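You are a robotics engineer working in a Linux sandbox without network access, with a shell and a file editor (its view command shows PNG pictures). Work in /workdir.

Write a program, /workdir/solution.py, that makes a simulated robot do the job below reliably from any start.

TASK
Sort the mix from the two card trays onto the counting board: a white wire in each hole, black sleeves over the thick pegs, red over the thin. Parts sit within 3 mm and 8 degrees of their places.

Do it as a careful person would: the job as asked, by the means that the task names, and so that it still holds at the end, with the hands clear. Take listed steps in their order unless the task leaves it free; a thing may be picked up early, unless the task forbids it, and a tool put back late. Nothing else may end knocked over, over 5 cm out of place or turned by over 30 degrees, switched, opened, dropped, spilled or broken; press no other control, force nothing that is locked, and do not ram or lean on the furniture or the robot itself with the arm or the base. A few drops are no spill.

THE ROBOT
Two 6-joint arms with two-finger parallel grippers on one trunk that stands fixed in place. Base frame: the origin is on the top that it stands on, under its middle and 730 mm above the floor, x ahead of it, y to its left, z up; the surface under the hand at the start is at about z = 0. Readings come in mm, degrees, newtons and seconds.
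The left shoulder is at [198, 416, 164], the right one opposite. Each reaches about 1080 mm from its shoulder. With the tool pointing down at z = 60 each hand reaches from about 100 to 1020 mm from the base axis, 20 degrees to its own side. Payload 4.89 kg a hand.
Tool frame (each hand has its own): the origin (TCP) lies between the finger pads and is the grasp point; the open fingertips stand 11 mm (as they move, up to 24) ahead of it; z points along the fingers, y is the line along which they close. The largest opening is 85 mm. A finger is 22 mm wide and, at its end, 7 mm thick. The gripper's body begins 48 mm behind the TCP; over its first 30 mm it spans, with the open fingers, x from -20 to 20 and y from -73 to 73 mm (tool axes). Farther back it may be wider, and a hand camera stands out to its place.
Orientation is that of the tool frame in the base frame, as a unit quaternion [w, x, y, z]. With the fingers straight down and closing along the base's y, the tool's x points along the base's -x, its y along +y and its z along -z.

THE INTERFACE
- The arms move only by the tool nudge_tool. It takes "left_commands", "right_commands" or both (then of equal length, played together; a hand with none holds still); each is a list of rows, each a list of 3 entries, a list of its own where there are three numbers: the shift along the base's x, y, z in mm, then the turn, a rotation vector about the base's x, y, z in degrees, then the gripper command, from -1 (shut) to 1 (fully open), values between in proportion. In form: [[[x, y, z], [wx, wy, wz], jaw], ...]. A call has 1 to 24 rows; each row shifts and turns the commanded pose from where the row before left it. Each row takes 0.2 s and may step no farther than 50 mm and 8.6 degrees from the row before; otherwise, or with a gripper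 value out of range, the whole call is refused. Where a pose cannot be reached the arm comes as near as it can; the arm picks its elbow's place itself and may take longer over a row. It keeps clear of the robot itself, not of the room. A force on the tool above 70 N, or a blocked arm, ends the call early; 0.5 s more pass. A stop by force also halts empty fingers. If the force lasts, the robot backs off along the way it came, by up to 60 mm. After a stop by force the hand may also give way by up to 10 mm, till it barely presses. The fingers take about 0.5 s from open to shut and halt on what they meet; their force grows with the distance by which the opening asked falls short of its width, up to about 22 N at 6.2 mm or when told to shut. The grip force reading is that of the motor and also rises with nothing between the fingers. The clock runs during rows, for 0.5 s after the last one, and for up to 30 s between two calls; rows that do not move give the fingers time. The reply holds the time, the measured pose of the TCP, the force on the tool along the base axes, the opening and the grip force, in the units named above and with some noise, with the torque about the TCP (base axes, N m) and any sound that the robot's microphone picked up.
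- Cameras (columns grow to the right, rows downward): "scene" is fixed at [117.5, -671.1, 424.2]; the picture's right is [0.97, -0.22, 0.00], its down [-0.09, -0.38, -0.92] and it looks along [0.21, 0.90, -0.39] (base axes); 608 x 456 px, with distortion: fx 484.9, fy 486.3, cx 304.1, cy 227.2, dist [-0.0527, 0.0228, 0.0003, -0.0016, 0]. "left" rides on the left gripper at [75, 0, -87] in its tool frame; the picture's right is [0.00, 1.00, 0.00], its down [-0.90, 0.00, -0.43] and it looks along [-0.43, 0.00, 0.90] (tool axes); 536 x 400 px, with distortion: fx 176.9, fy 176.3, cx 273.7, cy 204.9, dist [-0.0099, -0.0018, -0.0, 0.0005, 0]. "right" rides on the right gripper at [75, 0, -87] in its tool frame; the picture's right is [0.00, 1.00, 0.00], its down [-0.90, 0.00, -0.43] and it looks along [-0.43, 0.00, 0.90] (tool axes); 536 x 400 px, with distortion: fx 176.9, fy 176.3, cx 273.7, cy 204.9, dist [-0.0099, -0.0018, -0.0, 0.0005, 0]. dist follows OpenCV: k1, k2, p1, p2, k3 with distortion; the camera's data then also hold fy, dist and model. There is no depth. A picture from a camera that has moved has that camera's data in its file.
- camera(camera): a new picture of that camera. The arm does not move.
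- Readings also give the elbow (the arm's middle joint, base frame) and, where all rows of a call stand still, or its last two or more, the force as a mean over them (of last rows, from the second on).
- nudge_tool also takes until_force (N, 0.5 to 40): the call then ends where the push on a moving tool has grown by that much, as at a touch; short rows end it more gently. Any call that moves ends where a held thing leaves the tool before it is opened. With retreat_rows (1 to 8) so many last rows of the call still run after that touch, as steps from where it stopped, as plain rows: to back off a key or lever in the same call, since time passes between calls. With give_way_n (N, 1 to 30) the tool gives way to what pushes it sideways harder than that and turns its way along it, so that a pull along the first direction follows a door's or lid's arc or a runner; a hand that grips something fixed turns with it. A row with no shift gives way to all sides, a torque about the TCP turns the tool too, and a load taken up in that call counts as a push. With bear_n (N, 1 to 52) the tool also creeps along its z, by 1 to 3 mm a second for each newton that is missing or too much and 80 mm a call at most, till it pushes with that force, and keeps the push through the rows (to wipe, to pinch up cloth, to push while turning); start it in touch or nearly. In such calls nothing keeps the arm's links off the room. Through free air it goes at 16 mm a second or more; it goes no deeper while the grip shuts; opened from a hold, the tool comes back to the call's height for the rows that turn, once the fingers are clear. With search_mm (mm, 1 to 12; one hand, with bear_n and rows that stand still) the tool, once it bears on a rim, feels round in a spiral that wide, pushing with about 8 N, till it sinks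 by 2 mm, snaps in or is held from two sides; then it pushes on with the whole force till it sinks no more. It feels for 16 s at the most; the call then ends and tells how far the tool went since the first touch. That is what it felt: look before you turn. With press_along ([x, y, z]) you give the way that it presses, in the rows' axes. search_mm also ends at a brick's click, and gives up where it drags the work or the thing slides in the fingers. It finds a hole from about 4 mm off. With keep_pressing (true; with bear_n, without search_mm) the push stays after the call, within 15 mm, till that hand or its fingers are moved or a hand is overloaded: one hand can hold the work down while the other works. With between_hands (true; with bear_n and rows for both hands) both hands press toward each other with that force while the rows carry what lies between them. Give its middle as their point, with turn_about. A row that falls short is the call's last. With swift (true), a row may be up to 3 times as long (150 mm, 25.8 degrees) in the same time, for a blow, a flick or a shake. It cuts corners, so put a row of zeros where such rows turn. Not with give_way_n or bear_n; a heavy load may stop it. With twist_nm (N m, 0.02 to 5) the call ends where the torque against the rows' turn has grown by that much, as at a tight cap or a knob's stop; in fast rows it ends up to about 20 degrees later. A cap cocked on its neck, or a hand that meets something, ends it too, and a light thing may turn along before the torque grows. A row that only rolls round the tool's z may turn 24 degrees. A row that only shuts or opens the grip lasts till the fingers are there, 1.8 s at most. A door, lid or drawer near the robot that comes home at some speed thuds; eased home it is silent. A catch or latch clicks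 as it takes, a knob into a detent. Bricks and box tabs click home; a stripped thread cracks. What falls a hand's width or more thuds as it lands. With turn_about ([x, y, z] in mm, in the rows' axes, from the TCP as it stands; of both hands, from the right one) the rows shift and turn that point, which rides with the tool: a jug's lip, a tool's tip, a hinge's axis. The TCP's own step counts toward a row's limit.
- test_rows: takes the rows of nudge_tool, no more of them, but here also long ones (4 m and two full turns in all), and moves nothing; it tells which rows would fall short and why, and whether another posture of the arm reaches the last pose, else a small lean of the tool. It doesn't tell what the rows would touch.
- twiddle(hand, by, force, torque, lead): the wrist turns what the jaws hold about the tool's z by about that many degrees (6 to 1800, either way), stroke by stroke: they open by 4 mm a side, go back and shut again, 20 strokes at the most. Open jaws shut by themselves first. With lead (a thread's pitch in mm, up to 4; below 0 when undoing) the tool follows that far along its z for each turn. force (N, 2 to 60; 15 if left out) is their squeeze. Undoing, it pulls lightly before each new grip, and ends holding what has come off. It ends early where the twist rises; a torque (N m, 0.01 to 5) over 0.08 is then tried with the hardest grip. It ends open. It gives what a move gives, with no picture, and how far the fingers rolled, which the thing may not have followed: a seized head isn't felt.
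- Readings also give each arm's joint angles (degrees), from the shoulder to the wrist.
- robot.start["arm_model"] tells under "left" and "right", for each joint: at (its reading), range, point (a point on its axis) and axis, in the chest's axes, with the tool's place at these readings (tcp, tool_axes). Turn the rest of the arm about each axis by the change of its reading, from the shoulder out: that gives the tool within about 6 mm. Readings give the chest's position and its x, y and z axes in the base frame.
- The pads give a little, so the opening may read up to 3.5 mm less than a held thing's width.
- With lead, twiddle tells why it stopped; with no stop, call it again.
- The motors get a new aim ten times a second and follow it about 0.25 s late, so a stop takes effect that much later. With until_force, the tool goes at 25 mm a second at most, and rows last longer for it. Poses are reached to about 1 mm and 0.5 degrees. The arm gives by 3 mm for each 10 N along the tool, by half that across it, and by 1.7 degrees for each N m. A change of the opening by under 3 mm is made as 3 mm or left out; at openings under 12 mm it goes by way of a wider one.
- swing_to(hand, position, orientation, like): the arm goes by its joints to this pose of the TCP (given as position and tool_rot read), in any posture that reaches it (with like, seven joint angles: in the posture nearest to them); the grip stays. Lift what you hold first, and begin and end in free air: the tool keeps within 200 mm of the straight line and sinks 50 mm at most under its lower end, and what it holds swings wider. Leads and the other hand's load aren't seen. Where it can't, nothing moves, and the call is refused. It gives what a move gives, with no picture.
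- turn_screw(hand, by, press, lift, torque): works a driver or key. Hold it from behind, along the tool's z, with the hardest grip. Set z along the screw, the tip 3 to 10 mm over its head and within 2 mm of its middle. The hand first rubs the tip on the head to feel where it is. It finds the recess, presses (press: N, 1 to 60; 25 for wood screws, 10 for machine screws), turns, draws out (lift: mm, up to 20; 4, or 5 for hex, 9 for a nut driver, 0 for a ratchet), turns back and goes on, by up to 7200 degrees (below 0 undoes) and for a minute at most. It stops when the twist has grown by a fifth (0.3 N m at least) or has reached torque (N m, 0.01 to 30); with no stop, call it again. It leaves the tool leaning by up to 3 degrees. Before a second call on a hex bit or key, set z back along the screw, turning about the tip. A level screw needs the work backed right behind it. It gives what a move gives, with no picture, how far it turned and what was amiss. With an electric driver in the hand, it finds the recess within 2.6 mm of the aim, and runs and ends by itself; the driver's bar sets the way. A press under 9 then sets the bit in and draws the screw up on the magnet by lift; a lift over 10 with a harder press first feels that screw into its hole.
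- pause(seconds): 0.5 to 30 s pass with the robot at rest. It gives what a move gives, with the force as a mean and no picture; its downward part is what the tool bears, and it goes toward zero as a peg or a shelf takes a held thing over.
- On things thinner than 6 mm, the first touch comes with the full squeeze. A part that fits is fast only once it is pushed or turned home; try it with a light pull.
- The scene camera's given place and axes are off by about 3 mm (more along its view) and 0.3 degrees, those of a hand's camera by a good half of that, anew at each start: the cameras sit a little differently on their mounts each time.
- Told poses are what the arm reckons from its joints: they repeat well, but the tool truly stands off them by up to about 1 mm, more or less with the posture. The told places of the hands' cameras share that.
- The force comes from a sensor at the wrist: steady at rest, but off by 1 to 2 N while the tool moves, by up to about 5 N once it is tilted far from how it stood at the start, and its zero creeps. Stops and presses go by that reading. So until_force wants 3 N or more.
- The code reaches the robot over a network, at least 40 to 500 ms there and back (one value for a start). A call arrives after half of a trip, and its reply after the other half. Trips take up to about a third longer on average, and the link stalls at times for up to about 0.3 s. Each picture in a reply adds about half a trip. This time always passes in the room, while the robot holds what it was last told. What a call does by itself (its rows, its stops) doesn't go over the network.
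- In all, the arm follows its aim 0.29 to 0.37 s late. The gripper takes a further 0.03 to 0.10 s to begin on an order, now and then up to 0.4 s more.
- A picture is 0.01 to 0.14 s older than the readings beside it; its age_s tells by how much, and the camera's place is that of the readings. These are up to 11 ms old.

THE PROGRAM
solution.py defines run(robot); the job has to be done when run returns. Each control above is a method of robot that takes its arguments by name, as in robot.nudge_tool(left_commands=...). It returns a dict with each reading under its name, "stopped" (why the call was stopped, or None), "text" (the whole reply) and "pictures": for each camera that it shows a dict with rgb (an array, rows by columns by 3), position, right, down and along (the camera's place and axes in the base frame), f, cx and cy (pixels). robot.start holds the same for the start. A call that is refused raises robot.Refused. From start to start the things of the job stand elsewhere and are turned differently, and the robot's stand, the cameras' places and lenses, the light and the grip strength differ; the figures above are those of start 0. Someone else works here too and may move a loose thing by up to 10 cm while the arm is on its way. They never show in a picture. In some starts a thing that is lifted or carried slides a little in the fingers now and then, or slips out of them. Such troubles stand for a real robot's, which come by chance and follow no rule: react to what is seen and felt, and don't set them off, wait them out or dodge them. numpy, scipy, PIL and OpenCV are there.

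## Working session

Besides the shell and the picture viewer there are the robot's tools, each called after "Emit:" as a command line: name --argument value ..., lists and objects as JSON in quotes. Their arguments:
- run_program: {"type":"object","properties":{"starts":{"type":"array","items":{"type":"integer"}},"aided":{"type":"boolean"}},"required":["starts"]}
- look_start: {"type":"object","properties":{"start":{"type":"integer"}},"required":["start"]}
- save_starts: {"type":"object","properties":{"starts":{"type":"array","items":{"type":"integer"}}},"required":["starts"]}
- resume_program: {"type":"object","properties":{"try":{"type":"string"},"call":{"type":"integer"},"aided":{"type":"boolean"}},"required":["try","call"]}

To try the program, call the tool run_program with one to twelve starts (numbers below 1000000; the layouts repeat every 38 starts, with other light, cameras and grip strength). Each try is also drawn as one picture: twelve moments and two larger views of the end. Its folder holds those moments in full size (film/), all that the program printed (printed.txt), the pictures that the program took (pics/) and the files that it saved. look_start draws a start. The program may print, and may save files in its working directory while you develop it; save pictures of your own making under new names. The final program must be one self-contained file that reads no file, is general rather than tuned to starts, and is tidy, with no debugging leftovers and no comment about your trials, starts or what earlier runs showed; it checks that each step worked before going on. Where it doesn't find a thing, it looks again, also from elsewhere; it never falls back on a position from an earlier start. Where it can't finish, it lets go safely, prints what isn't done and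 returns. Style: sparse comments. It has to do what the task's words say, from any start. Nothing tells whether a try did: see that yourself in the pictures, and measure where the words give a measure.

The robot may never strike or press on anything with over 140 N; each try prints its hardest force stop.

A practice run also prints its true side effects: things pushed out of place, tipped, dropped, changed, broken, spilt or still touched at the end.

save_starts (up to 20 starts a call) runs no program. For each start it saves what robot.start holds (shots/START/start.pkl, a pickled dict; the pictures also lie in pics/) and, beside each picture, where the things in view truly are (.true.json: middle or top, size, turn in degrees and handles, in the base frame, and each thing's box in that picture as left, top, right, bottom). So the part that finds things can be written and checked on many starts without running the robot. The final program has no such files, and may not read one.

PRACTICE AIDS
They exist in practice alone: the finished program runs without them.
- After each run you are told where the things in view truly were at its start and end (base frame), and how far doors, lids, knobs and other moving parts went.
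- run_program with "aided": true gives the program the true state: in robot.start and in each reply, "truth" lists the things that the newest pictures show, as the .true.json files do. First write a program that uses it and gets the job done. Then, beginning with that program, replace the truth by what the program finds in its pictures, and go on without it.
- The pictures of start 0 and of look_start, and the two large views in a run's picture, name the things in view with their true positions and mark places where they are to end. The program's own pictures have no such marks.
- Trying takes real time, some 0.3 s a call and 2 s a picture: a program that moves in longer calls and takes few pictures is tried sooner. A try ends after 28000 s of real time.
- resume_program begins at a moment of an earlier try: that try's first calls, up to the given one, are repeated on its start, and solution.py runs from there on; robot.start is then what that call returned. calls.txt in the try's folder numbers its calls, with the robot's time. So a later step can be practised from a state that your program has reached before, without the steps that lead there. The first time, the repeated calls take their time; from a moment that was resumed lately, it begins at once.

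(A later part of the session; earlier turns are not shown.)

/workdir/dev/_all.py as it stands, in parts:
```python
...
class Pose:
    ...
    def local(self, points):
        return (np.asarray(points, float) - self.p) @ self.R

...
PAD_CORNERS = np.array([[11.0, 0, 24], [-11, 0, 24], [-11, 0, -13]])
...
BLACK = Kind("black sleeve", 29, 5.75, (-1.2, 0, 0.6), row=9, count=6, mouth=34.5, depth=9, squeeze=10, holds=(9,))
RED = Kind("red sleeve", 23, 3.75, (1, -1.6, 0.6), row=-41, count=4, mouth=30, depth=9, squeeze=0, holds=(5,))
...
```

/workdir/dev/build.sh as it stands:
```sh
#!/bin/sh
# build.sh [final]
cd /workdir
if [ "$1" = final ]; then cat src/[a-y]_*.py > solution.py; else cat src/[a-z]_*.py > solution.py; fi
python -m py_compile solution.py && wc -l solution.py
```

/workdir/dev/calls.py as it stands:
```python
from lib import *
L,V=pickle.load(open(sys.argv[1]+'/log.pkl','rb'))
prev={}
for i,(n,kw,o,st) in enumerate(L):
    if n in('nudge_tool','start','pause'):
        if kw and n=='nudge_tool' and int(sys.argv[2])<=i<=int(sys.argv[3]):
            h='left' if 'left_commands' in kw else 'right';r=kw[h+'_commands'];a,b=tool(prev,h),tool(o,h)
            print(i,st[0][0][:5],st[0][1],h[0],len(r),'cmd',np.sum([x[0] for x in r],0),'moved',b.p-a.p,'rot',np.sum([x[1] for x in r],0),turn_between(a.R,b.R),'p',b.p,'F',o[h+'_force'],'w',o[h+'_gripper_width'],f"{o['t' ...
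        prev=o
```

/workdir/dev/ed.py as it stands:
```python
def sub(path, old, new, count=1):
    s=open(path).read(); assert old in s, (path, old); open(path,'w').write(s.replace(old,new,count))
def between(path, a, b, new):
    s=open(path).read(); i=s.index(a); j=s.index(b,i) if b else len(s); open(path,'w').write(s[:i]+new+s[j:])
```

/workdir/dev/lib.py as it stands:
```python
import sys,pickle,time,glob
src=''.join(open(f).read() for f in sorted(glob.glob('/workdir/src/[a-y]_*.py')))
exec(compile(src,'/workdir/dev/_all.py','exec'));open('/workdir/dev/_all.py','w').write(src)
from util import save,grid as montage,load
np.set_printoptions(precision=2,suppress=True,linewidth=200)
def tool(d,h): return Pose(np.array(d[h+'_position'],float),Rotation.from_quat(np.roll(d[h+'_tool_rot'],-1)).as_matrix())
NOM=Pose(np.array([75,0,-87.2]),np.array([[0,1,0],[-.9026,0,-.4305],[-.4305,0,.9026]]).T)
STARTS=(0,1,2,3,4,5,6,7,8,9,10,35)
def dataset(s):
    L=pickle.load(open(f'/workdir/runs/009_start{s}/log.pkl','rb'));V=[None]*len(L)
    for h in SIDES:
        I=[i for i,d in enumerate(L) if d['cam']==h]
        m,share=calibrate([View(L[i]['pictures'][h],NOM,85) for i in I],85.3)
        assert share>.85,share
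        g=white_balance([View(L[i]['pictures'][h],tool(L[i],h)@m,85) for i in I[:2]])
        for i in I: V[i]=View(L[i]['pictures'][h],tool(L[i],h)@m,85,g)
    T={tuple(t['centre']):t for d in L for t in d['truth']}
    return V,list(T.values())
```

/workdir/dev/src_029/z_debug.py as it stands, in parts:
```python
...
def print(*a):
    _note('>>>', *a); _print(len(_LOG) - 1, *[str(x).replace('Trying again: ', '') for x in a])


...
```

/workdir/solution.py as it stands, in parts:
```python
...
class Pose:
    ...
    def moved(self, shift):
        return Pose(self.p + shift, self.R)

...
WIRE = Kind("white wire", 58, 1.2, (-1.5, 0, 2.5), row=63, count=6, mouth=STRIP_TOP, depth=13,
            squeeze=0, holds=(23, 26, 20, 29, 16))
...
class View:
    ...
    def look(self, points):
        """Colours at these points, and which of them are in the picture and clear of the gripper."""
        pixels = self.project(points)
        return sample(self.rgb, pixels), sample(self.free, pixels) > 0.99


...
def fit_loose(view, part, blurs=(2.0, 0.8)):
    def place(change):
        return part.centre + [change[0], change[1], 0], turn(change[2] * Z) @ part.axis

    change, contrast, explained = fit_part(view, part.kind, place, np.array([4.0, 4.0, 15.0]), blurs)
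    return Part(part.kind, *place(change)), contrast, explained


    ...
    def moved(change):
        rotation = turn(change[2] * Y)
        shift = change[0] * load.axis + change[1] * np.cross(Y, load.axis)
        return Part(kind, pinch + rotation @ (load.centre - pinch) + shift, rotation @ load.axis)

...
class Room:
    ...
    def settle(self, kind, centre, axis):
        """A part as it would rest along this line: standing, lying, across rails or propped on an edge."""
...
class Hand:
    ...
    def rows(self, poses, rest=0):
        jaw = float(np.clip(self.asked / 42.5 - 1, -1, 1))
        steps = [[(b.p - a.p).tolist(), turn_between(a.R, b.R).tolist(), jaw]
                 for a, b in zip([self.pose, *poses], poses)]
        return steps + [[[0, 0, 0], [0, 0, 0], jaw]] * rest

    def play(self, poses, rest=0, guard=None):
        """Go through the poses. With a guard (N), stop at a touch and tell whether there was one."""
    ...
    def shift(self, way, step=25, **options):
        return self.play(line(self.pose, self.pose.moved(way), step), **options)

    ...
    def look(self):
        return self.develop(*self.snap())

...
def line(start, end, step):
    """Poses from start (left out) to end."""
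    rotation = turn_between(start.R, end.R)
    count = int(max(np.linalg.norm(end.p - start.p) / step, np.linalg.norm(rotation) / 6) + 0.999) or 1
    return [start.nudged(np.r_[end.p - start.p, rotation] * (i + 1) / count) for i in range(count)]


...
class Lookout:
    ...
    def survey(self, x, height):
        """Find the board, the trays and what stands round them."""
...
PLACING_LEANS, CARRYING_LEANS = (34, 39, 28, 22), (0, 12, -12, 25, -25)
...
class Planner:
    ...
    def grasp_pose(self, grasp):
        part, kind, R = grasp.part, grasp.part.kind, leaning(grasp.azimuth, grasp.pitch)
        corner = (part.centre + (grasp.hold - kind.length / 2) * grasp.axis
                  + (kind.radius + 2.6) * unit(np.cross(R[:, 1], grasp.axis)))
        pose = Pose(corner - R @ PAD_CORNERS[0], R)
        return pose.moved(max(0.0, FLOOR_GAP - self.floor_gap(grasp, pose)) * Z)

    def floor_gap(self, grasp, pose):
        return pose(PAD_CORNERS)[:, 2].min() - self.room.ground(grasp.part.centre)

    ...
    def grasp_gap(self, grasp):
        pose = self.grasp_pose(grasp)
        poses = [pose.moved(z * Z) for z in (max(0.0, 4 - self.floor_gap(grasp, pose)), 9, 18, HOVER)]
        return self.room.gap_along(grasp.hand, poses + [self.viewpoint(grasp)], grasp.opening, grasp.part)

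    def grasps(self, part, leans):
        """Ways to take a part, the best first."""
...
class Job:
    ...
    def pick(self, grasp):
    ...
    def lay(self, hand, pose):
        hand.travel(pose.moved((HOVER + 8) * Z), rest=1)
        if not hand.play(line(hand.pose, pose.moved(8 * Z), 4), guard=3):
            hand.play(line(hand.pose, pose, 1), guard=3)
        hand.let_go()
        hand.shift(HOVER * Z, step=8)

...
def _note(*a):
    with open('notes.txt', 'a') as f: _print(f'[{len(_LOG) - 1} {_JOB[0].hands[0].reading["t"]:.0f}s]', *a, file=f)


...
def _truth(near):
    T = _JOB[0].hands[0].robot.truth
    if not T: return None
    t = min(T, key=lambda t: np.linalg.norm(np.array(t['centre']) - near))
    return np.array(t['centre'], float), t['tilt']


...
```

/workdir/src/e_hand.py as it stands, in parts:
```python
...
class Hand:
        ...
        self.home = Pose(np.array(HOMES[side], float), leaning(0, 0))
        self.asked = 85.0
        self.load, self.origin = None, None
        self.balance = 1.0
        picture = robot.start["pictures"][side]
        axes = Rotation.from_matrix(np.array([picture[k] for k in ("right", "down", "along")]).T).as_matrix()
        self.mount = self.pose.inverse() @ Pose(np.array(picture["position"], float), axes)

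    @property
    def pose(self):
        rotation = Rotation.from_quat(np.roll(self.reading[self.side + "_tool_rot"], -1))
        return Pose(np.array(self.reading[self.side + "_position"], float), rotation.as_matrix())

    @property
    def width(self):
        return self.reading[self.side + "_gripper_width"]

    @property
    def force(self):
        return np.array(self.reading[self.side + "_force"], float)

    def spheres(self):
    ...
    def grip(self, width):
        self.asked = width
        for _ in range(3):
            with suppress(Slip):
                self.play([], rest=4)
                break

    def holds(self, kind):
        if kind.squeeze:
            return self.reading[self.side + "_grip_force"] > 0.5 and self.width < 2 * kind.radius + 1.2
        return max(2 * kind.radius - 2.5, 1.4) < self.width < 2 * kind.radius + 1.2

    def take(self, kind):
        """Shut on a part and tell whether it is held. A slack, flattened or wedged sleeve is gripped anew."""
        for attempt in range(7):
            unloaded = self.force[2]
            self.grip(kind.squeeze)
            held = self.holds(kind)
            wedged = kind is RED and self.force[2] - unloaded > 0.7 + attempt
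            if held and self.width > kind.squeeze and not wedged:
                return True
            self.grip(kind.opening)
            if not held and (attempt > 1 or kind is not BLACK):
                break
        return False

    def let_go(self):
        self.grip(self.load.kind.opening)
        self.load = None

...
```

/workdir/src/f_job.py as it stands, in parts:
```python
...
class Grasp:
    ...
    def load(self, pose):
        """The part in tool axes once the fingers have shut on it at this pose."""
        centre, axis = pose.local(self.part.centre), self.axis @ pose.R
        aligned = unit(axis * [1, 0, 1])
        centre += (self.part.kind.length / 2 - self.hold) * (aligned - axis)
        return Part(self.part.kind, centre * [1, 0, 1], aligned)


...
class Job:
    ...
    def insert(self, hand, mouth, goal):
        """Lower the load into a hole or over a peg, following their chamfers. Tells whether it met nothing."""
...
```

```bash
cd /workdir/runs; for r in 031_*; do echo == $r; grep -v "SCAN\|SURVEY" $r/notes.txt | cut -c1-200; done
```

```text
== 031_start11412
[40 66s] EXP None 10 10.4/2.7 9.2/8.7 10.4/3.1
[46 76s] EXP None 10.4 10.9/1.4 11.2/1.2 10.9/2.0
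[52 87s] EXP None 10.8 11.2/1.3 11.2/0.5 11.5/0.7
[58 97s] EXP None 11.2 11.5/0.6 11.5/0.2 11.5/0.0
[68 114s] EXP 13.4 10 10.4/2.7 10.9/1.3 10.9/1.7
[77 129s] EXP 13.4 10.4 11.2/1.3 10.9/1.3 9.2/9.3
[86 144s] EXP 13.4 10.8 11.2/1.0 11.2/1.0 11.2/0.7
[95 159s] EXP 13.4 11.2 11.5/0.6 11.5/0.2 11.5/0.6
[98 164s] EXP final 9.2 8.1
[99 166s] PICK l black [377. 631.  10.] az 126 lean 34 hold 9 w 9.2/9.0 error=0.24 along 7.4 side 0.2
[102 173s]     load gauge [0.91 0.32 1.05 0.45] lean 36 truth-est along 5.5 perp 0.6 tilt 3
[118 197s]     ins 0 push=[1.1 1.1 0.3] depth 9.3/9.0 end [0.02 0.37]
[119 197s]     load gauge [ 1.43  0.52 -0.    0.45] lean 33 truth-est along 4.5 perp 1.5 tilt 2
[122 201s]   PLACE azimuth=-95 miss=[ 0.11  1.49 -9.58] y 21.0 board [-0.88  0.02  0.11] seat [0.62 0.88 1.23] truth [383. 221.  29.] tilt 0
[136 229s] EXP None 10 10.9/1.6 10.4/2.7 10.9/1.9
[142 240s] EXP None 10.4 11.2/1.4 10.9/1.3 11.2/1.6
[148 250s] EXP None 10.8 11.2/1.4 11.5/0.8 10.9/2.0
[154 260s] EXP None 11.2 11.2/1.2 11.5/0.4 11.5/0.3
[163 275s] EXP 13.4 10 10.4/2.8 10.9/1.7 10.4/2.4
[172 290s] EXP 13.4 10.4 10.9/1.9 9.5/7.2 10.9/1.9
[181 305s] EXP 13.4 10.8 11.2/1.1 11.2/0.8 11.2/0.0
[190 320s] EXP 13.4 11.2 11.5/0.8 11.5/0.3 11.5/0.2
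[201 339s] EXP final 9.2 9.1
[202 340s] PICK r black [ 352. -138.   10.] az 116 lean 34 hold 9 w 9.2/8.5 error=0.07 along 5.1 side 0.7
[206 352s]     load gauge [1.15 0.37 0.6  0.15] lean 35 truth-est along 3.3 perp 0.0 tilt 0
[218 371s]     ins 0 push=[-0.4 -1.3 -0.6] depth 9.5/9.0 end [ 0.04 -0.12]
[219 371s]     load gauge [ 1.49  0.43 -0.05  0.35] lean 33 truth-est along 3.2 perp 0.8 tilt 3
[222 375s]   PLACE azimuth=80 miss=[-0.13 -1.03 -9.65] y -21.0 board [-0.52  1.44 -0.16] seat [0.6  0.91 0.36] truth [383. 179.  29.] tilt 0
[223 380s] >>> Not done: 6 x white wire, 4 x black sleeve, 4 x red sleeve not in place.
[223 380s] >>> real 230 cpu 17
== 031_start5324
[41 78s] EXP None 10 10.3/1.9 8.8/10.1 9.2/9.5
[47 90s] EXP None 10.4 10.8/1.7 11.2/0.9 10.8/2.0
[53 102s] EXP None 10.8 10.8/1.5 11.2/0.3 11.2/1.2
[59 113s] EXP None 11.2 11.5/0.7 11.5/0.6 11.5/0.1
[68 130s] EXP 13.4 10 10.3/3.3 10.8/1.7 9.2/9.9
[77 146s] EXP 13.4 10.4 10.8/1.3 9.2/8.7 11.2/1.1
[86 163s] EXP 13.4 10.8 11.5/0.4 10.8/1.4 11.2/1.3
[95 180s] EXP 13.4 11.2 11.2/1.2 11.2/1.6 11.5/0.1
[110 209s] EXP final 9.2 9.7
[111 211s] PICK l black [354. 461.  10.] az -105 lean 34 hold 9 w 9.2/9.5 error=-0.13 along 6.2 side 0.3
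[115 224s]     load gauge [1.28 0.44 0.7  0.25] lean 36 truth-est along 3.9 perp 0.7 tilt 0
[128 249s]     ins 0 push=[0.7 2.5 0.4] depth 9.1/9.0 end [0.28 0.4 ]
[129 249s]     load gauge [ 1.42  0.61 -0.2   0.45] lean 32 truth-est along 3.7 perp 0.8 tilt 4
[132 253s]   PLACE azimuth=-95 miss=[ 0.38  1.66 -8.94] y 21.0 board [-0.14 -2.18 -0.26] seat [0.61 0.85 0.99] truth [383. 221.  29.] tilt 0
[147 286s] EXP None 10 10.8/1.5 10.0/3.4 10.3/1.8
[153 297s] EXP None 10.4 10.8/0.6 11.2/1.1 10.8/1.7
[159 309s] EXP None 10.8 10.8/1.3 11.2/1.3 11.2/1.3
[165 320s] EXP None 11.2 11.5/1.0 11.5/0.4 11.5/0.0
[174 337s] EXP 13.4 10 10.3/3.2 10.8/2.3 9.2/9.4
[183 354s] EXP 13.4 10.4 10.8/2.2 10.3/2.0 10.8/1.6
[192 370s] EXP 13.4 10.8 11.2/0.9 11.5/0.9 11.5/0.4
[201 386s] EXP 13.4 11.2 11.5/1.4 11.5/0.1 11.5/0.1
[206 396s] EXP final 9.2 8.5
[207 398s] PICK r black [ 402. -135.   10.] az 42 lean 34 hold 9 w 9.2/8.9 error=0.24 along 1.3 side 0.2
[211 408s]     load gauge [ 1.34  0.43  0.15 -0.05] lean 35 truth-est along 2.3 perp -0.6 tilt 0
[220 426s]     ins 0 push=[ 0.1 -0.2 -0.2] depth 8.8/9.0 end [ 0.08 -0.62]
[221 426s]     load gauge [ 1.43  0.56 -0.   -0.1 ] lean 35 truth-est along 1.4 perp -0.8 tilt 1
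[224 431s]   PLACE azimuth=80 miss=[ 0.12 -0.38 -8.69] y -21.0 board [0.03 0.27 0.12] seat [0.59 0.91 0.56] truth [383. 179.  29.] tilt 180
[225 437s] >>> Not done: 6 x white wire, 4 x black sleeve, 4 x red sleeve not in place.
[225 437s] >>> real 252 cpu 17
== 031_start9103
[41 80s] EXP None 10 10.8/1.4 10.3/2.1 9.7/5.7
[47 91s] EXP None 10.4 10.8/1.6 10.8/2.5 11.2/0.8
[53 101s] EXP None 10.8 11.7/0.5 11.2/0.6 11.7/1.2
[59 112s] EXP None 11.2 11.7/0.1 11.7/0.1 11.7/0.1
[68 128s] EXP 13.4 10 10.3/2.5 9.7/6.1 9.7/5.9
[77 143s] EXP 13.4 10.4 10.8/0.8 9.7/5.8 10.8/1.4
[86 159s] EXP 13.4 10.8 11.7/0.8 11.7/0.7 11.2/1.0
[95 174s] EXP 13.4 11.2 11.7/0.5 11.7/0.1 11.7/0.7
[98 180s] EXP final 9.7 5.7
[99 182s] PICK l black [370. 607.  10.] az -78 lean 34 hold 9 w 9.7/6.3 error=-0.13 along 5.0 side 0.6
[103 192s]     load gauge [1.32 0.45 0.55 0.05] lean 36 truth-est along 4.1 perp -0.1 tilt 0
[116 213s]     ins 0 push=[0.3 0.1 0.2] depth 9.6/9.0 end [ 0.07 -0.39]
[117 213s]     load gauge [ 1.26  0.51 -0.35  0.7 ] lean 30 truth-est along 3.4 perp 0.0 tilt 6
[120 217s]   PLACE azimuth=-95 miss=[ 0.27  1.64 -9.16] y 21.0 board [-0.86 -1.07 -0.35] seat [0.63 0.89 1.23] truth [383. 221.  29.] tilt 180
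[134 246s] EXP None 10 9.7/6.0 9.7/5.7 9.7/6.2
[140 256s] EXP None 10.4 10.8/1.8 11.2/1.0 10.8/0.7
[146 267s] EXP None 10.8 11.7/0.7 11.2/0.5 11.2/1.2
[152 277s] EXP None 11.2 11.7/0.4 11.7/0.1 11.7/0.1
[162 294s] EXP 13.4 10 10.3/2.8 10.8/1.2 10.8/1.8
[171 310s] EXP 13.4 10.4 9.7/6.0 10.8/1.1 10.8/1.8
[180 325s] EXP 13.4 10.8 11.2/1.0 11.2/0.9 11.2/0.8
[189 340s] EXP 13.4 11.2 11.2/1.5 11.7/0.8 11.7/0.3
[192 346s] EXP final 9.7 5.5
[193 348s] PICK r black [291. -17.  10.] az -91 lean 34 hold 9 w 9.7/5.8 error=0.04 along 1.8 side -0.6
[196 355s]     load gauge [ 1.54  0.46 -0.   -0.2 ] lean 35 truth-est along 2.3 perp 0.3 tilt 0
[202 366s]     ins 0  depth 8.5/9.0 end [ 0.26 -0.24]
[203 366s]     load gauge [ 1.59  0.48 -0.    0.15] lean 35 truth-est along 2.5 perp 0.5 tilt 0
[206 370s]   PLACE azimuth=80 miss=[ 0.2  -0.61 -8.58] y -21.0 board [-0.11  0.76  0.05] seat [0.6  0.92 0.88] truth [383. 179.  29.] tilt 0
[207 376s] >>> Not done: 6 x white wire, 4 x black sleeve, 4 x red sleeve not in place.
[207 376s] >>> real 224 cpu 22
== 031_start9104
[41 75s] EXP None 10 10.4/2.4 9.6/6.7 9.6/7.1
[47 86s] EXP None 10.4 10.8/1.4 9.6/6.2 10.8/0.9
[53 97s] EXP None 10.8 11.6/0.8 10.8/1.2 11.6/0.6
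[59 108s] EXP None 11.2 11.6/0.8 11.6/0.0 11.6/0.0
[68 124s] EXP 13.4 10 10.4/2.7 9.6/6.4 9.6/6.5
[77 140s] EXP 13.4 10.4 10.8/1.2 9.6/5.9 9.6/5.6
[86 156s] EXP 13.4 10.8 11.6/1.0 11.2/1.1 11.6/1.1
[95 173s] EXP 13.4 11.2 11.6/0.7 11.6/1.1 11.6/0.0
[98 178s] EXP final 9.6 5.9
[99 180s] PICK l black [412. 622.  10.] az 128 lean 34 hold 9 w 9.6/5.6 error=0.16 along 2.1 side 0.9
[102 188s]     load gauge [ 1.47  0.5  -0.1  -0.4 ] lean 35 truth-est along 2.5 perp -0.4 tilt 0
[114 208s]     ins 0 push=[ 0.3 -0.2  0.1] depth 8.6/9.0 end [0.01 0.31]
[115 208s]     load gauge [ 1.48  0.58 -0.    0.15] lean 35 truth-est along 1.3 perp -0.1 tilt 1
[118 213s]   PLACE azimuth=-95 miss=[ 0.05  0.67 -8.71] y 21.0 board [-0.7  -0.67  0.06] seat [0.59 0.9  1.17] truth [383. 221.  29.] tilt 0
[132 242s] EXP None 10 9.6/6.3 9.6/6.4 9.6/6.4
[138 254s] EXP None 10.4 10.8/1.1 9.6/5.0 10.8/1.1
[144 265s] EXP None 10.8 11.6/0.7 10.8/0.9 11.6/1.3
[150 275s] EXP None 11.2 11.6/0.1 11.6/0.2 11.6/0.2
[160 293s] EXP 13.4 10 10.4/2.8 10.8/2.2 10.8/2.4
[169 309s] EXP 13.4 10.4 11.2/1.0 10.8/1.3 9.6/5.7
[178 325s] EXP 13.4 10.8 10.8/1.5 11.2/0.9 11.2/1.3
[187 341s] EXP 13.4 11.2 11.6/1.1 11.6/0.1 11.6/0.5
[190 347s] EXP final 9.6 6.1
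[191 349s] PICK r black [ 406. -105.   10.] az 46 lean 34 hold 9 w 9.6/6.5 error=-0.04 along 0.1 side 0.5
[194 356s]     load gauge [ 1.45  0.56 -0.25 -0.45] lean 36 truth-est along 1.1 perp -0.2 tilt 0
[198 365s]     ins 0  depth 8.5/9.0 end [ 0.38 -0.33]
[199 365s]     load gauge [ 1.38  0.42 -0.55 -0.25] lean 35 truth-est along 0.3 perp -0.4 tilt 1
[202 370s]   PLACE azimuth=80 miss=[ 0.42 -0.13 -7.2 ] y -21.0 board [-0.32  0.72 -0.5 ] seat [0.59 0.91 0.4 ] truth [383. 179.  29.] tilt 180
[203 376s] >>> Not done: 6 x white wire, 4 x black sleeve, 4 x red sleeve not in place.
[203 376s] >>> real 216 cpu 17
```

```bash
cd /workdir; cat > dev/e1.py <<'E'
import sys; sys.path.insert(0,'../dev')
from ed import *
between('e_hand.py','    def holds(self, kind):','    def let_go(self):','''    def holds(self, kind):
        if kind is BLACK:
            return self.grip_force > 0.5 and self.width < 2 * kind.radius + 1.2
        return max(2 * kind.radius - 2.5, 1.4) < self.width < 2 * kind.radius + 1.2

    def take(self, kind):
        """Shut on a part and tell whether it is held. A slack, flattened or wedged sleeve is gripped anew."""
        for attempt, easing in enumerate((1, 1.04, 1.04, 1, 1)):
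            unloaded = self.force[2]
            self.grip(easing * kind.squeeze)
            held = self.holds(kind) and self.grip_force > 0.9
            flattened = self.width < kind.squeeze and attempt < 3
            wedged = kind is RED and self.force[2] - unloaded > 0.7 + attempt
            if held and not flattened and not wedged:
                return True
            self.grip(kind.opening)
            if not held and kind is not BLACK:
                break
        return False

''')
sub('e_hand.py','''    @property
    def force(self):''','''    @property
    def grip_force(self):
        return self.reading[self.side + "_grip_force"]

    @property
    def force(self):''')
E
cd src; python3 ../dev/e1.py; cd ../dev; cat > t32.py <<'E'
from lib import *
import os
for run in sorted(os.listdir('/workdir/runs')):
    if run[:3] not in sys.argv[1].split(','): continue
    L,V=pickle.load(open(f'/workdir/runs/{run}/log.pkl','rb'))
    for i,(n,kw,o,st) in enumerate(L):
        if n!='nudge_tool' or st[0][0]!='pick': continue
        h='left' if 'left_commands' in kw else 'right';r=kw[h+'_commands']
        T=tool(o,h)
        if r[0][2]==-1 and not np.any([x[0] for x in r]):
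            j=i-1
            while not L[j][2].get('truth'): j-=1
            ts=[t for t in L[j][2]['truth'] if t['name'][0] in 'wr'];tip=T([0,0,22])
            t=min(ts,key=lambda t:np.linalg.norm(t['centre']-tip))
            if t['name'][0]!='w' or t['centre'][2] in (13,14): continue
            k=i-1
            while 'force' not in (L[k][2].get('stopped') or '') and k>i-4: k-=1
            P=tool(L[i-1][2],h)
            print(run[-4:],i,'truth',t['centre'],'local',T.local(t['centre']).round(1),'lean %.0f'%np.degrees(np.arcsin(T.R[2,0])),'low %.1f'%T(PAD_CORNERS)[:,2].min(),'touch low %.1f'%tool(L[k][2],h)(PAD_CORNERS)[:,2].min(),'F',L[i-3][2].get(h+'_force'),L[k][2][h+'_force'],L[i-1][2][h+'_force'],o[h+'_force'],'w',L[i-1][2][h+'_gripper_width'],o[h+'_gripper_width'])
E
python3 t32.py 030
```

```text
9100 338 truth [410.0, 42.0, 1.0] local [ 7.  -2.  23.4] lean -0 low 0.4 touch low 0.5 F [-0.6, 0.9, 1.0] [-0.4, 0.7, 1.2] [-0.3, 0.7, 1.0] [-0.4, 0.4, 0.6] w 18.9 2.6
9101 300 truth [513.0, 147.0, 1.0] local [ 0.4  1.7 25.6] lean 0 low 2.5 touch low 1.6 F [-1.3, 0.0, 2.0] [-1.0, 0.4, 0.4] [-0.9, 0.4, 0.3] [-0.3, 0.1, 1.6] w 18.7 0.0
9101 319 truth [503.0, 152.0, 1.0] local [ 9.5  2.5 25.2] lean -12 low 1.8 touch low 0.4 F [-0.1, 0.5, 1.8] [0.3, -0.1, 1.1] [0.2, 0.3, 0.7] [-0.3, 0.2, 4.7] w 18.7 0.0
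9102 170 truth [364.0, -2.0, 5.0] local [-1.3 -1.1 25.5] lean -0 low 6.4 touch low 4.4 F [0.2, -0.1, -0.2] [-0.1, -0.1, -0.1] [0.0, -0.3, -0.2] [-0.6, 0.0, 4.3] w 10.8 0.0
9102 183 truth [368.0, -3.0, 5.0] local [-0.6  0.  25.3] lean -0 low 6.3 touch low 4.4 F [-0.2, -0.5, 0.2] [-0.3, 0.0, 0.5] [-0.1, 0.0, 0.3] [0.3, -0.6, 3.4] w 10.8 0.0
9102 195 truth [372.0, -4.0, 5.0] local [-1.3  0.4 25.1] lean 0 low 6.1 touch low 4.6 F [0.1, -0.3, -0.4] [0.2, -0.4, 0.4] [-0.1, -0.4, 0.2] [-0.2, -0.6, 4.0] w 10.8 0.0
9102 208 truth [375.0, -5.0, 5.0] local [-0.5 -0.3 25.3] lean -0 low 6.3 touch low 4.5 F [-0.2, 0.2, 0.0] [-0.4, -0.5, 0.4] [-0.3, -0.5, 0.2] [-0.7, -0.5, 4.1] w 10.8 0.0
9102 220 truth [378.0, -5.0, 5.0] local [-1.3 -0.3 24.9] lean 0 low 5.9 touch low 4.3 F [-0.1, -0.9, 0.1] [0.1, -0.2, 0.6] [0.2, -0.3, 0.7] [0.2, -0.2, 3.8] w 10.8 0.0
9102 466 truth [457.0, 382.0, 1.0] local [ 8.8 -1.5 23.3] lean -12 low -0.2 touch low -0.1 F [-0.4, -0.4, -0.3] [-0.5, -0.4, 0.0] [-0.3, 0.0, -0.3] [-0.1, -0.4, -0.7] w 18.8 2.5
9104 388 truth [524.0, 255.0, 1.0] local [ 3.4  2.1 25. ] lean -0 low 2.0 touch low 0.0 F [0.4, -0.8, 0.6] [0.0, -0.5, 1.0] [0.0, -0.7, 0.7] [-0.2, -0.8, 4.3] w 18.8 0.0
9104 406 truth [526.0, 254.0, 1.0] local [-1.2  2.4 23.2] lean 0 low 0.2 touch low 0.2 F [0.4, -0.6, 0.7] [0.1, -0.5, 0.7] [0.0, -0.6, 0.8] [0.2, -0.7, 0.0] w 18.8 2.8
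9104 420 truth [497.0, 300.0, 1.0] local [ 0.2  0.5 25.1] lean -0 low 2.1 touch low 0.2 F [0.1, -0.5, 0.4] [0.7, -0.3, 0.5] [0.7, -0.1, 0.4] [-0.1, -0.8, 4.8] w 18.8 0.0
9104 438 truth [498.0, 300.0, 1.0] local [-0.6 -1.1 25. ] lean -0 low 2.0 touch low 0.4 F [-0.2, -0.8, 0.2] [0.5, -0.1, 1.2] [0.3, -0.4, 0.6] [0.2, -0.5, 4.6] w 18.8 0.0
9105 180 truth [397.0, 101.0, 15.0] local [10.  -0.3 25. ] lean -12 low 15.7 touch low 14.2 F [0.1, 0.1, -0.4] [0.6, 0.0, -0.2] [0.4, -0.1, -0.3] [-0.4, -0.7, 3.5] w 10.8 0.0
9105 198 truth [400.0, 105.0, 15.0] local [10.1  0.1 25.3] lean -25 low 15.8 touch low 14.3 F [-0.3, -0.5, -0.7] [-0.3, -0.7, -0.3] [-0.7, -0.7, -0.4] [-1.5, 0.1, 3.8] w 10.8 0.0
9105 217 truth [401.0, 106.0, 15.0] local [10.1 -0.3 25.6] lean -25 low 16.1 touch low 14.3 F [-0.6, -0.5, -0.4] [-0.1, -0.5, 0.4] [-0.5, 0.5, 0.0] [-1.0, 1.3, 4.1] w 10.8 0.0
9105 235 truth [403.0, 111.0, 15.0] local [12.2 -0.9 24.4] lean -25 low 15.9 touch low 14.1 F [0.2, -0.4, -0.2] [-0.3, -0.7, -0.2] [0.0, -1.1, -0.2] [0.2, -0.7, 4.5] w 10.8 0.0
9105 255 truth [405.0, 113.0, 15.0] local [-10.6   2.7  24.9] lean 25 low 15.6 touch low 14.2 F [0.2, 0.1, -0.2] [0.9, 0.3, 0.5] [1.0, 0.2, 0.5] [0.2, -1.1, 4.5] w 10.8 0.0
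9105 410 truth [477.0, 145.0, 1.0] local [-2.3  2.  23.3] lean 0 low 0.3 touch low 0.3 F [0.4, -0.8, -0.2] [-0.4, -0.1, 1.0] [-0.5, -0.2, 0.9] [0.0, 0.6, 0.3] w 18.9 2.3
```

```bash
cd /workdir/dev; python3 calls.py ../runs/030_start9102 167 171 | cut -c1-290;python3 calls.py ../runs/030_start9102 464 467 | cut -c1-290; python3 calls.py ../runs/030_start9104 386 389 | cut -c1-290; python3 calls.py ../runs/030_start9104 404 408 | cut -c1-290; python3 - <<'E'
import pickle
L,V=pickle.load(open(f'/workdir/runs/030_start9102/log.pkl','rb'))
for i in (168,169,464,465): print(L[i][2]['text'][:600])
E
```

```text
167 pick 1440 r 6 cmd [ -0.46   0.21 -23.  ] moved [ -0.7  -0.2 -23. ] rot [ 0.16 -0.03  0.11] [-0.03 -0.16  0.  ] p [362.6  -3.3  31.7] F [0.2, -0.1, -0.2] w 10.8 2.0s 
168 pick 1444 r 12 cmd [ 0.24  0.41 -7.  ] moved [-0.1  0.  -3.2] rot [0.19 0.13 0.11] [0.54 0.23 0.  ] p [362.5  -3.3  28.5] F [-0.1, -0.1, -0.1] w 10.8 2.4s stopped in row 8 (right hand): the force on the tool changed
169 pick 1448 r 1 cmd [0. 0. 0.] moved [0. 0. 0.] rot [0. 0. 0.] [0.09 0.06 0.  ] p [362.5  -3.3  28.5] F [0.0, -0.3, -0.2] w 10.8 1.0s 
170 pick 1451 r 4 cmd [0 0 0] moved [0.1 0.3 2. ] rot [0 0 0] [ 0.   -0.    0.51] p [362.6  -3.   30.5] F [-0.6, 0.0, 4.3] w 0.0 1.9s 
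171 pick 1451 r 4 cmd [0 0 0] moved [-0.1  0.   0.1] rot [0 0 0] [0. 0. 0.] p [362.5  -3.   30.6] F [0.0, -0.4, -0.3] w 10.8 2.2s 
464 pick 1444 l 11 cmd [-0.36  0.96 -6.34] moved [-0.2  1.5 -3.1] rot [-0.14 -0.23 -0.06] [-0.58 -0.3   0.08] p [461.  381.4  25.7] F [-0.5, -0.4, 0.0] w 18.8 2.6s stopped in row 9 (left hand): the force on the tool changed 
465 pick 1448 l 1 cmd [0. 0. 0.] moved [0. 0. 0.] rot [0. 0. 0.] [0. 0. 0.] p [461.  381.4  25.7] F [-0.3, 0.0, -0.3] w 18.8 0.9s 
466 pick 1451 l 4 cmd [0 0 0] moved [ 0.   0.  -0.1] rot [0 0 0] [0. 0. 0.] p [461.  381.4  25.6] F [-0.1, -0.4, -0.7] w 2.5 1.8s 
467 pick 1456 l 5 cmd [ 0.  0. 40.] moved [-0.1 -0.1 40.1] rot [0. 0. 0.] [-0.03 -0.11  0.  ] p [460.9 381.3  65.7] F [-0.6, 0.0, -1.1] w 2.5 1.7s 
386 pick 1444 l 12 cmd [ 0.3 -0.1 -7.1] moved [-0.2 -0.3 -3.8] rot [0.11 0.04 0.18] [0.11 0.04 0.  ] p [527.5 255.8  24. ] F [0.0, -0.5, 1.0] w 18.8 2.7s stopped in row 10 (left hand): the force on the tool changed
387 pick 1448 l 1 cmd [0. 0. 0.] moved [0. 0. 0.] rot [0. 0. 0.] [-0.11 -0.04 -0.  ] p [527.5 255.8  24. ] F [0.0, -0.7, 0.7] w 18.8 1.0s 
388 pick 1451 l 4 cmd [0 0 0] moved [ 0.4 -0.1  2. ] rot [0 0 0] [ 0.47  0.07 -0.04] p [527.9 255.7  26. ] F [-0.2, -0.8, 4.3] w 0.0 1.8s 
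389 pick 1451 l 4 cmd [0 0 0] moved [0.1 0.  0.1] rot [0 0 0] [0.11 0.04 0.  ] p [528.  255.7  26.1] F [0.0, -0.5, -0.2] w 10.8 2.3s 
404 pick 1444 l 11 cmd [-0.6  0.  -6.5] moved [-0.9 -0.5 -3. ] rot [-0.15  0.06  0.33] [0. 0. 0.] p [526.7 251.5  24.2] F [0.1, -0.5, 0.7] w 18.8 2.7s stopped in row 10 (left hand): the force on the tool changed
405 pick 1448 l 1 cmd [0. 0. 0.] moved [0. 0. 0.] rot [0. 0. 0.] [0. 0. 0.] p [526.7 251.5  24.2] F [0.0, -0.6, 0.8] w 18.8 1.0s 
406 pick 1451 l 4 cmd [0 0 0] moved [ 0.2 -0.1  0. ] rot [0 0 0] [-0.09  0.21  0.47] p [526.9 251.4  24.2] F [0.2, -0.7, 0.0] w 2.8 1.8s 
407 pick 1456 l 5 cmd [ 0.  0. 40.] moved [-0.4  0.1 40.4] rot [0. 0. 0.] [0. 0. 0.] p [526.5 251.5  64.6] F [0.3, -0.3, -0.2] w 2.8 1.8s 
408 lay 1459 l 12 cmd [-158.97  284.21    8.8 ] moved [-20.4 100.5   9.7] rot [ -0.1   -0.15 -28.29] [-0.12 -0.04 -7.43] p [506.1 352.   74.3] F [0.2, -0.6, 0.5] w 0.0 1.5s stopped in row 3 (left hand): the held thing left the tool; 
t: 345.2
left_position: [345.8, 539.9, 420.8]
left_tool_rot: [-0.001, 0.001, 1.0, -0.001]
left_force: [-0.3, -0.5, 0.0]
left_torque: [0.08, -0.04, 0.01]
left_gripper_width: 10.8
left_grip_force: 0.1
left_joint angles: [-48.4, -27.0, 0.0, 99.1, 72.0, 90.0, -48.5]
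left_elbow: [-62.9, 271.0, 543.0]
right_position: [362.5, -3.3, 28.5]
right_tool_rot: [0.001, -0.566, 0.824, 0.003]
right_force: [-0.1, -0.1, -0.1]
right_torque: [0.02, 0.01, 0.01]
right_gripper_width: 10.8
right_grip_force: 0.0
right_joint angles: [38.7, 19.0, 0.0, 119.9, 139.0, 89.6, -30.2]
right_elbow: [164.0, -328.0, 566.0]
right j
t: 346.2
left_position: [345.8, 539.9, 420.7]
left_tool_rot: [-0.001, 0.001, 1.0, -0.001]
left_force: [-0.3, -0.1, -0.1]
left_mean force: [-0.24, -0.42, 0.0]
left_torque: [0.03, -0.05, 0.01]
left_gripper_width: 10.8
left_grip_force: 0.0
left_joint angles: [-48.4, -27.0, 0.0, 99.1, 72.0, 90.0, -48.5]
left_elbow: [-62.9, 271.0, 543.0]
right_position: [362.5, -3.3, 28.5]
right_tool_rot: [0.001, -0.566, 0.824, 0.004]
right_force: [0.0, -0.3, -0.2]
right_mean force: [-0.04, -0.06, -0.22]
right_torque: [0.04, 0.01, 0.01]
right_gripper_width: 10.8
right_grip_force: 0.1
right_joint angles: [38.7, 19.0
t: 1123.1
left_position: [461.0, 381.4, 25.7]
left_tool_rot: [0.102, 0.281, 0.954, -0.033]
left_force: [-0.5, -0.4, 0.0]
left_torque: [0.04, -0.07, 0.01]
left_gripper_width: 18.8
left_grip_force: 0.0
left_joint angles: [-20.4, 4.7, 0.0, 144.9, 156.8, 80.0, -52.6]
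left_elbow: [95.0, 424.8, 587.9]
right_position: [289.9, -250.0, 420.0]
right_tool_rot: [0.001, 0.0, 1.0, 0.0]
right_force: [-0.1, -0.2, -1.0]
right_torque: [0.01, -0.02, 0.0]
right_gripper_width: 10.8
right_grip_force: 0.2
right_joint angles: [8.6, -30.7, 0.0, 100.9, 70.3, 90.0, 8.5]
right_elbow: [-154.9, -444.7, 530.0]
left joints a
t: 1124.0
left_position: [461.0, 381.4, 25.7]
left_tool_rot: [0.102, 0.281, 0.954, -0.033]
left_force: [-0.3, 0.0, -0.3]
left_mean force: [-0.45, -0.43, -0.15]
left_torque: [-0.01, -0.05, 0.0]
left_gripper_width: 18.8
left_grip_force: 0.1
left_joint angles: [-20.4, 4.7, 0.0, 144.9, 156.8, 80.0, -52.6]
left_elbow: [95.0, 424.8, 587.9]
right_position: [289.9, -250.0, 420.0]
right_tool_rot: [0.001, 0.0, 1.0, 0.0]
right_force: [0.1, -0.1, -0.9]
right_mean force: [0.07, -0.12, -0.95]
right_torque: [0.0, 0.0, 0.0]
right_gripper_width: 10.8
right_grip_force: 0.1
right_joint angles: [8.6, -30.7, 0.0, 
```

```bash
cd /workdir; dev/build.sh; cat >> solution.py <<'E'


def _work(self):
    self.lookout.survey(345, 400)
    room, P = self.room, self.planner
    part = next(p for p in room.loose if p.kind is WIRE and p.centre[1] < 100)
    g = next(filter(P.can_get_to, P.grasps(part, CARRYING_LEANS))); h = g.hand
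    tray = min(room.trays, key=lambda t: t.p[1])
    self.pick(g)
    spot = room.settle(WIRE, np.array([330., 0, 0]) * 0 + tray([-62, 35, 0]), tray.R @ X)
    room.loose = []
    g = max((replace(g, part=spot, sign=s) for s in (1, -1)), key=lambda g: P.grasp_gap(g)[0])
    self.lay(h, P.grasp_pose(g))
    for rep in range(3):
      for mode in (0, -1, -2, 'bear3', 0.5):
        h.asked = 10.9
        pose = P.grasp_pose(g)
        h.play(line(h.pose, pose.moved(40 * Z), 10), rest=1); h.look()
        t = _truth(g.part.centre)[0]; seen = fit_loose(h.look(), replace(g.part, centre=t * [1, 1, 0] + 5.2 * Z))[0]
        g.part = seen; pose = P.grasp_pose(g)
        h.play(line(h.pose, pose.moved(3 * Z), 8), rest=1)
        h.play(line(h.pose, pose.moved(-4 * Z), 0.6), guard=3)
        z0 = h.pose.p[2]; f0 = h.force[2]
        if mode == 'bear3':
            h.asked = 0
            h.reading.update(h.robot.nudge_tool(**{h.side + '_commands': h.rows([], 5)}, bear_n=3))
            z1 = f1 = 0
        else:
            h.shift(mode * Z, rest=1); z1 = h.pose.p[2] - z0; f1 = h.force[2] - f0
            h.grip(0)
        w, z2, f2 = h.width, h.pose.p[2] - z0, h.force[2] - f0
        h.shift(15 * Z, step=5); w2 = h.width
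        if w2 > 1: h.shift(-13.5 * Z, step=5)
        h.grip(10.9)
        _note('EXP', mode, f'lean {g.lean} gap {P.floor_gap(g, pose.moved((z0 - pose.p[2]) * Z)):.1f} pre {z1:.1f} {f1:.1f}N closed w {w} dz {z2:.1f} {f2:.1f}N lifted w {w2}')
Job.work = _work
E
```

```text
1798 solution.py
```

Emit:
run_program --starts '[9102,9104,9105]' --aided true

```text
start 9102: the program ran to its end; ended at 121 s after 70 calls; force stops 0; side effects: none; picture: runs/032_start9102/film.png
truly, at the start (base frame, mm): white wire offcut middle [289.0, 599.0, 13.0], turned 177.0 degrees; black rubber sleeve middle [354.0, 596.0, 10.0], turned -164.0 degrees; red plastic sleeve middle [351.0, 532.0, 8.0], turned -164.0 degrees; white wire offcut middle [281.0, 536.0, 13.0], turned -5.0 degrees; black rubber sleeve middle [343.0, 465.0, 10.0], turned -164.0 degrees; black rubber sleeve middle [219.0, 574.0, 10.0], turned -164.0 degrees; white wire offcut middle [280.0, 469.0, 13.0], turned 177.0 degrees; red plastic sleeve middle [213.0, 497.0, 8.0], turned -164.0 degrees; red plastic sleeve middle [247.0, -6.0, 8.0], turned 16.0 degrees; white wire offcut middle [313.0, -14.0, 13.0], turned 16.0 degrees; black rubber sleeve middle [378.0, -39.0, 10.0], turned 16.0 degrees; black rubber sleeve middle [243.0, -74.0, 10.0], turned 16.0 degrees; white wire offcut middle [311.0, -80.0, 13.0], turned 176.0 degrees; red plastic sleeve middle [375.0, -117.0, 8.0], turned 16.0 degrees; white wire offcut middle [305.0, -142.0, 13.0], turned -1.0 degrees; black rubber sleeve middle [240.0, -142.0, 10.0], turned 16.0 degrees
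truly, at the end (base frame, mm): white wire offcut middle [289.0, 599.0, 13.0], turned 177.0 degrees; black rubber sleeve middle [354.0, 596.0, 10.0], turned -164.0 degrees; red plastic sleeve middle [351.0, 532.0, 8.0], turned -164.0 degrees; white wire offcut middle [281.0, 536.0, 13.0], turned -5.0 degrees; black rubber sleeve middle [343.0, 465.0, 10.0], turned -164.0 degrees; black rubber sleeve middle [219.0, 574.0, 10.0], turned -164.0 degrees; white wire offcut middle [280.0, 469.0, 13.0], turned 177.0 degrees; red plastic sleeve middle [213.0, 497.0, 8.0], turned -164.0 degrees; red plastic sleeve middle [248.0, -7.0, 8.0], turned -18.0 degrees; white wire offcut middle [315.0, -13.0, 13.0], turned -180.0 degrees; black rubber sleeve middle [379.0, -42.0, 10.0], turned -18.0 degrees; black rubber sleeve middle [244.0, -77.0, 10.0], turned -18.0 degrees; white wire offcut middle [313.0, -79.0, 13.0], turned 179.0 degrees; red plastic sleeve middle [376.0, -119.0, 8.0], turned -18.0 degrees; white wire offcut middle [253.0, -41.0, 5.0], turned -95.0 degrees; black rubber sleeve middle [241.0, -144.0, 10.0], turned -18.0 degrees
69 Giving up: something slipped in the right hand.
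70 Not done: 6 x white wire, 6 x black sleeve, 4 x red sleeve not in place.
70 real 80 cpu 12

start 9104: the program ran to its end; ended at 93 s after 49 calls; force stops 0; side effects: none; picture: runs/032_start9104/film.png
truly, at the start (base frame, mm): white wire offcut middle [350.0, 601.0, 13.0], turned -161.0 degrees; black rubber sleeve middle [412.0, 622.0, 10.0], turned -143.0 degrees; red plastic sleeve middle [432.0, 561.0, 8.0], turned -143.0 degrees; white wire offcut middle [366.0, 539.0, 13.0], turned 16.0 degrees; black rubber sleeve middle [450.0, 495.0, 10.0], turned -143.0 degrees; black rubber sleeve middle [295.0, 553.0, 10.0], turned -143.0 degrees; white wire offcut middle [389.0, 477.0, 13.0], turned -162.0 degrees; red plastic sleeve middle [316.0, 478.0, 8.0], turned -142.0 degrees; red plastic sleeve middle [281.0, -54.0, 8.0], turned 8.0 degrees; white wire offcut middle [345.0, -71.0, 13.0], turned 8.0 degrees; black rubber sleeve middle [405.0, -105.0, 10.0], turned 8.0 degrees; black rubber sleeve middle [267.0, -121.0, 10.0], turned 8.0 degrees; white wire offcut middle [334.0, -136.0, 13.0], turned 168.0 degrees; red plastic sleeve middle [392.0, -182.0, 8.0], turned 8.0 degrees; white wire offcut middle [320.0, -196.0, 13.0], turned -9.0 degrees; black rubber sleeve middle [255.0, -188.0, 10.0], turned 8.0 degrees
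truly, at the end (base frame, mm): white wire offcut middle [350.0, 601.0, 13.0], turned -161.0 degrees; black rubber sleeve middle [412.0, 622.0, 10.0], turned -143.0 degrees; red plastic sleeve middle [432.0, 561.0, 8.0], turned -143.0 degrees; white wire offcut middle [366.0, 539.0, 13.0], turned 16.0 degrees; black rubber sleeve middle [450.0, 495.0, 10.0], turned -143.0 degrees; black rubber sleeve middle [295.0, 553.0, 10.0], turned -143.0 degrees; white wire offcut middle [389.0, 477.0, 13.0], turned -162.0 degrees; red plastic sleeve middle [316.0, 478.0, 8.0], turned -142.0 degrees; red plastic sleeve middle [282.0, -54.0, 8.0], turned -6.0 degrees; black rubber sleeve middle [406.0, -104.0, 10.0], turned -6.0 degrees; black rubber sleeve middle [268.0, -120.0, 10.0], turned -6.0 degrees; black rubber sleeve middle [256.0, -187.0, 10.0], turned 143.0 degrees; card tray middle [368.0, 538.0, 10.0], turned -73.0 degrees; card tray middle [334.0, -131.0, 10.0], turned -101.0 degrees
48 Giving up: something slipped in the right hand.
49 Not done: 6 x white wire, 6 x black sleeve, 4 x red sleeve not in place.
49 real 59 cpu 11

start 9105: the program ran to its end; ended at 106 s after 68 calls; force stops 0; side effects: none; picture: runs/032_start9105/film.png
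truly, at the start (base frame, mm): white wire offcut middle [328.0, 556.0, 13.0], turned -158.0 degrees; black rubber sleeve middle [388.0, 581.0, 10.0], turned -139.0 degrees; red plastic sleeve middle [412.0, 521.0, 8.0], turned -139.0 degrees; white wire offcut middle [347.0, 495.0, 13.0], turned 19.0 degrees; black rubber sleeve middle [433.0, 457.0, 10.0], turned -139.0 degrees; black rubber sleeve middle [275.0, 505.0, 10.0], turned -139.0 degrees; white wire offcut middle [373.0, 435.0, 13.0], turned -159.0 degrees; red plastic sleeve middle [301.0, 431.0, 8.0], turned -139.0 degrees; red plastic sleeve middle [275.0, -18.0, 8.0], turned -7.0 degrees; white wire offcut middle [333.0, -50.0, 13.0], turned -7.0 degrees; black rubber sleeve middle [383.0, -98.0, 10.0], turned -7.0 degrees; black rubber sleeve middle [245.0, -78.0, 10.0], turned -7.0 degrees; white wire offcut middle [306.0, -110.0, 13.0], turned 153.0 degrees; red plastic sleeve middle [350.0, -169.0, 8.0], turned -7.0 degrees; white wire offcut middle [276.0, -165.0, 13.0], turned -24.0 degrees; black rubber sleeve middle [216.0, -140.0, 10.0], turned -7.0 degrees
truly, at the end (base frame, mm): white wire offcut middle [328.0, 556.0, 13.0], turned -158.0 degrees; black rubber sleeve middle [388.0, 581.0, 10.0], turned -139.0 degrees; red plastic sleeve middle [412.0, 521.0, 8.0], turned -139.0 degrees; white wire offcut middle [347.0, 495.0, 13.0], turned 19.0 degrees; black rubber sleeve middle [433.0, 457.0, 10.0], turned -139.0 degrees; black rubber sleeve middle [275.0, 505.0, 10.0], turned -139.0 degrees; white wire offcut middle [373.0, 435.0, 13.0], turned -159.0 degrees; red plastic sleeve middle [301.0, 431.0, 8.0], turned -139.0 degrees; red plastic sleeve middle [277.0, -12.0, 8.0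], turned -39.0 degrees; white wire offcut middle [336.0, -43.0, 13.0], turned -32.0 degrees; black rubber sleeve middle [385.0, -94.0, 10.0], turned -39.0 degrees; black rubber sleeve middle [247.0, -72.0, 10.0], turned -39.0 degrees; white wire offcut middle [309.0, -104.0, 13.0], turned 155.0 degrees; red plastic sleeve middle [351.0, -164.0, 8.0], turned -39.0 degrees; white wire offcut middle [267.0, -47.0, 5.0], turned -113.0 degrees; black rubber sleeve middle [218.0, -133.0, 10.0], turned -39.0 degrees
67 Giving up: something slipped in the right hand.
68 Not done: 6 x white wire, 6 x black sleeve, 4 x red sleeve not in place.
68 real 70 cpu 11
```

```bash
cd /workdir/runs; for r in 032_*; do echo == $r; grep -v "SCAN\|SURVEY" $r/notes.txt | cut -c1-200; done
```

```text
== 032_start9102
[35 61s] PICK r white [ 305. -141.   13.] az 16 lean 25 hold 29.0 w 2.5/33.9 error=0.0 along -0.2 side -0.7
[41 76s]   LAY [251. -40.  31.]
[51 90s] EXP 0 lean 25 gap 0.4 pre 0.0 -0.3N closed w 2.0 dz 0.1 0.0N lifted w 2.0
[61 104s] EXP -1 lean 25 gap 0.6 pre 0.0 2.8N closed w 2.0 dz -0.1 2.7N lifted w 2.0
[69 115s] >>> Giving up: something slipped in the right hand.
[70 121s] >>> Not done: 6 x white wire, 6 x black sleeve, 4 x red sleeve not in place.
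[70 121s] >>> real 80 cpu 12
== 032_start9104
[35 64s] PICK r white [ 335. -136.   13.] az 172 lean 0 hold 18.0 w 2.4/18.3 error=0.0 along -0.2 side -1.2
[40 78s]   LAY [281. -87.  29.]
[48 89s] >>> Giving up: something slipped in the right hand.
[49 93s] >>> Not done: 6 x white wire, 6 x black sleeve, 4 x red sleeve not in place.
[49 93s] >>> real 59 cpu 11
== 032_start9105
[34 54s] PICK r white [ 277. -165.   13.] az -7 lean 25 hold 29.0 w 2.3/27.9 error=0.0 along -1.2 side -0.4
[39 64s]   LAY [268. -48.  31.]
[49 77s] EXP 0 lean 25 gap 0.1 pre 0.0 -0.2N closed w 2.1 dz 0.1 0.0N lifted w 2.1
[59 91s] EXP -1 lean 25 gap 0.2 pre 0.0 2.4N closed w 2.3 dz -0.1 2.0N lifted w 2.3
[67 102s] >>> Giving up: something slipped in the right hand.
[68 106s] >>> Not done: 6 x white wire, 6 x black sleeve, 4 x red sleeve not in place.
[68 106s] >>> real 70 cpu 11
```

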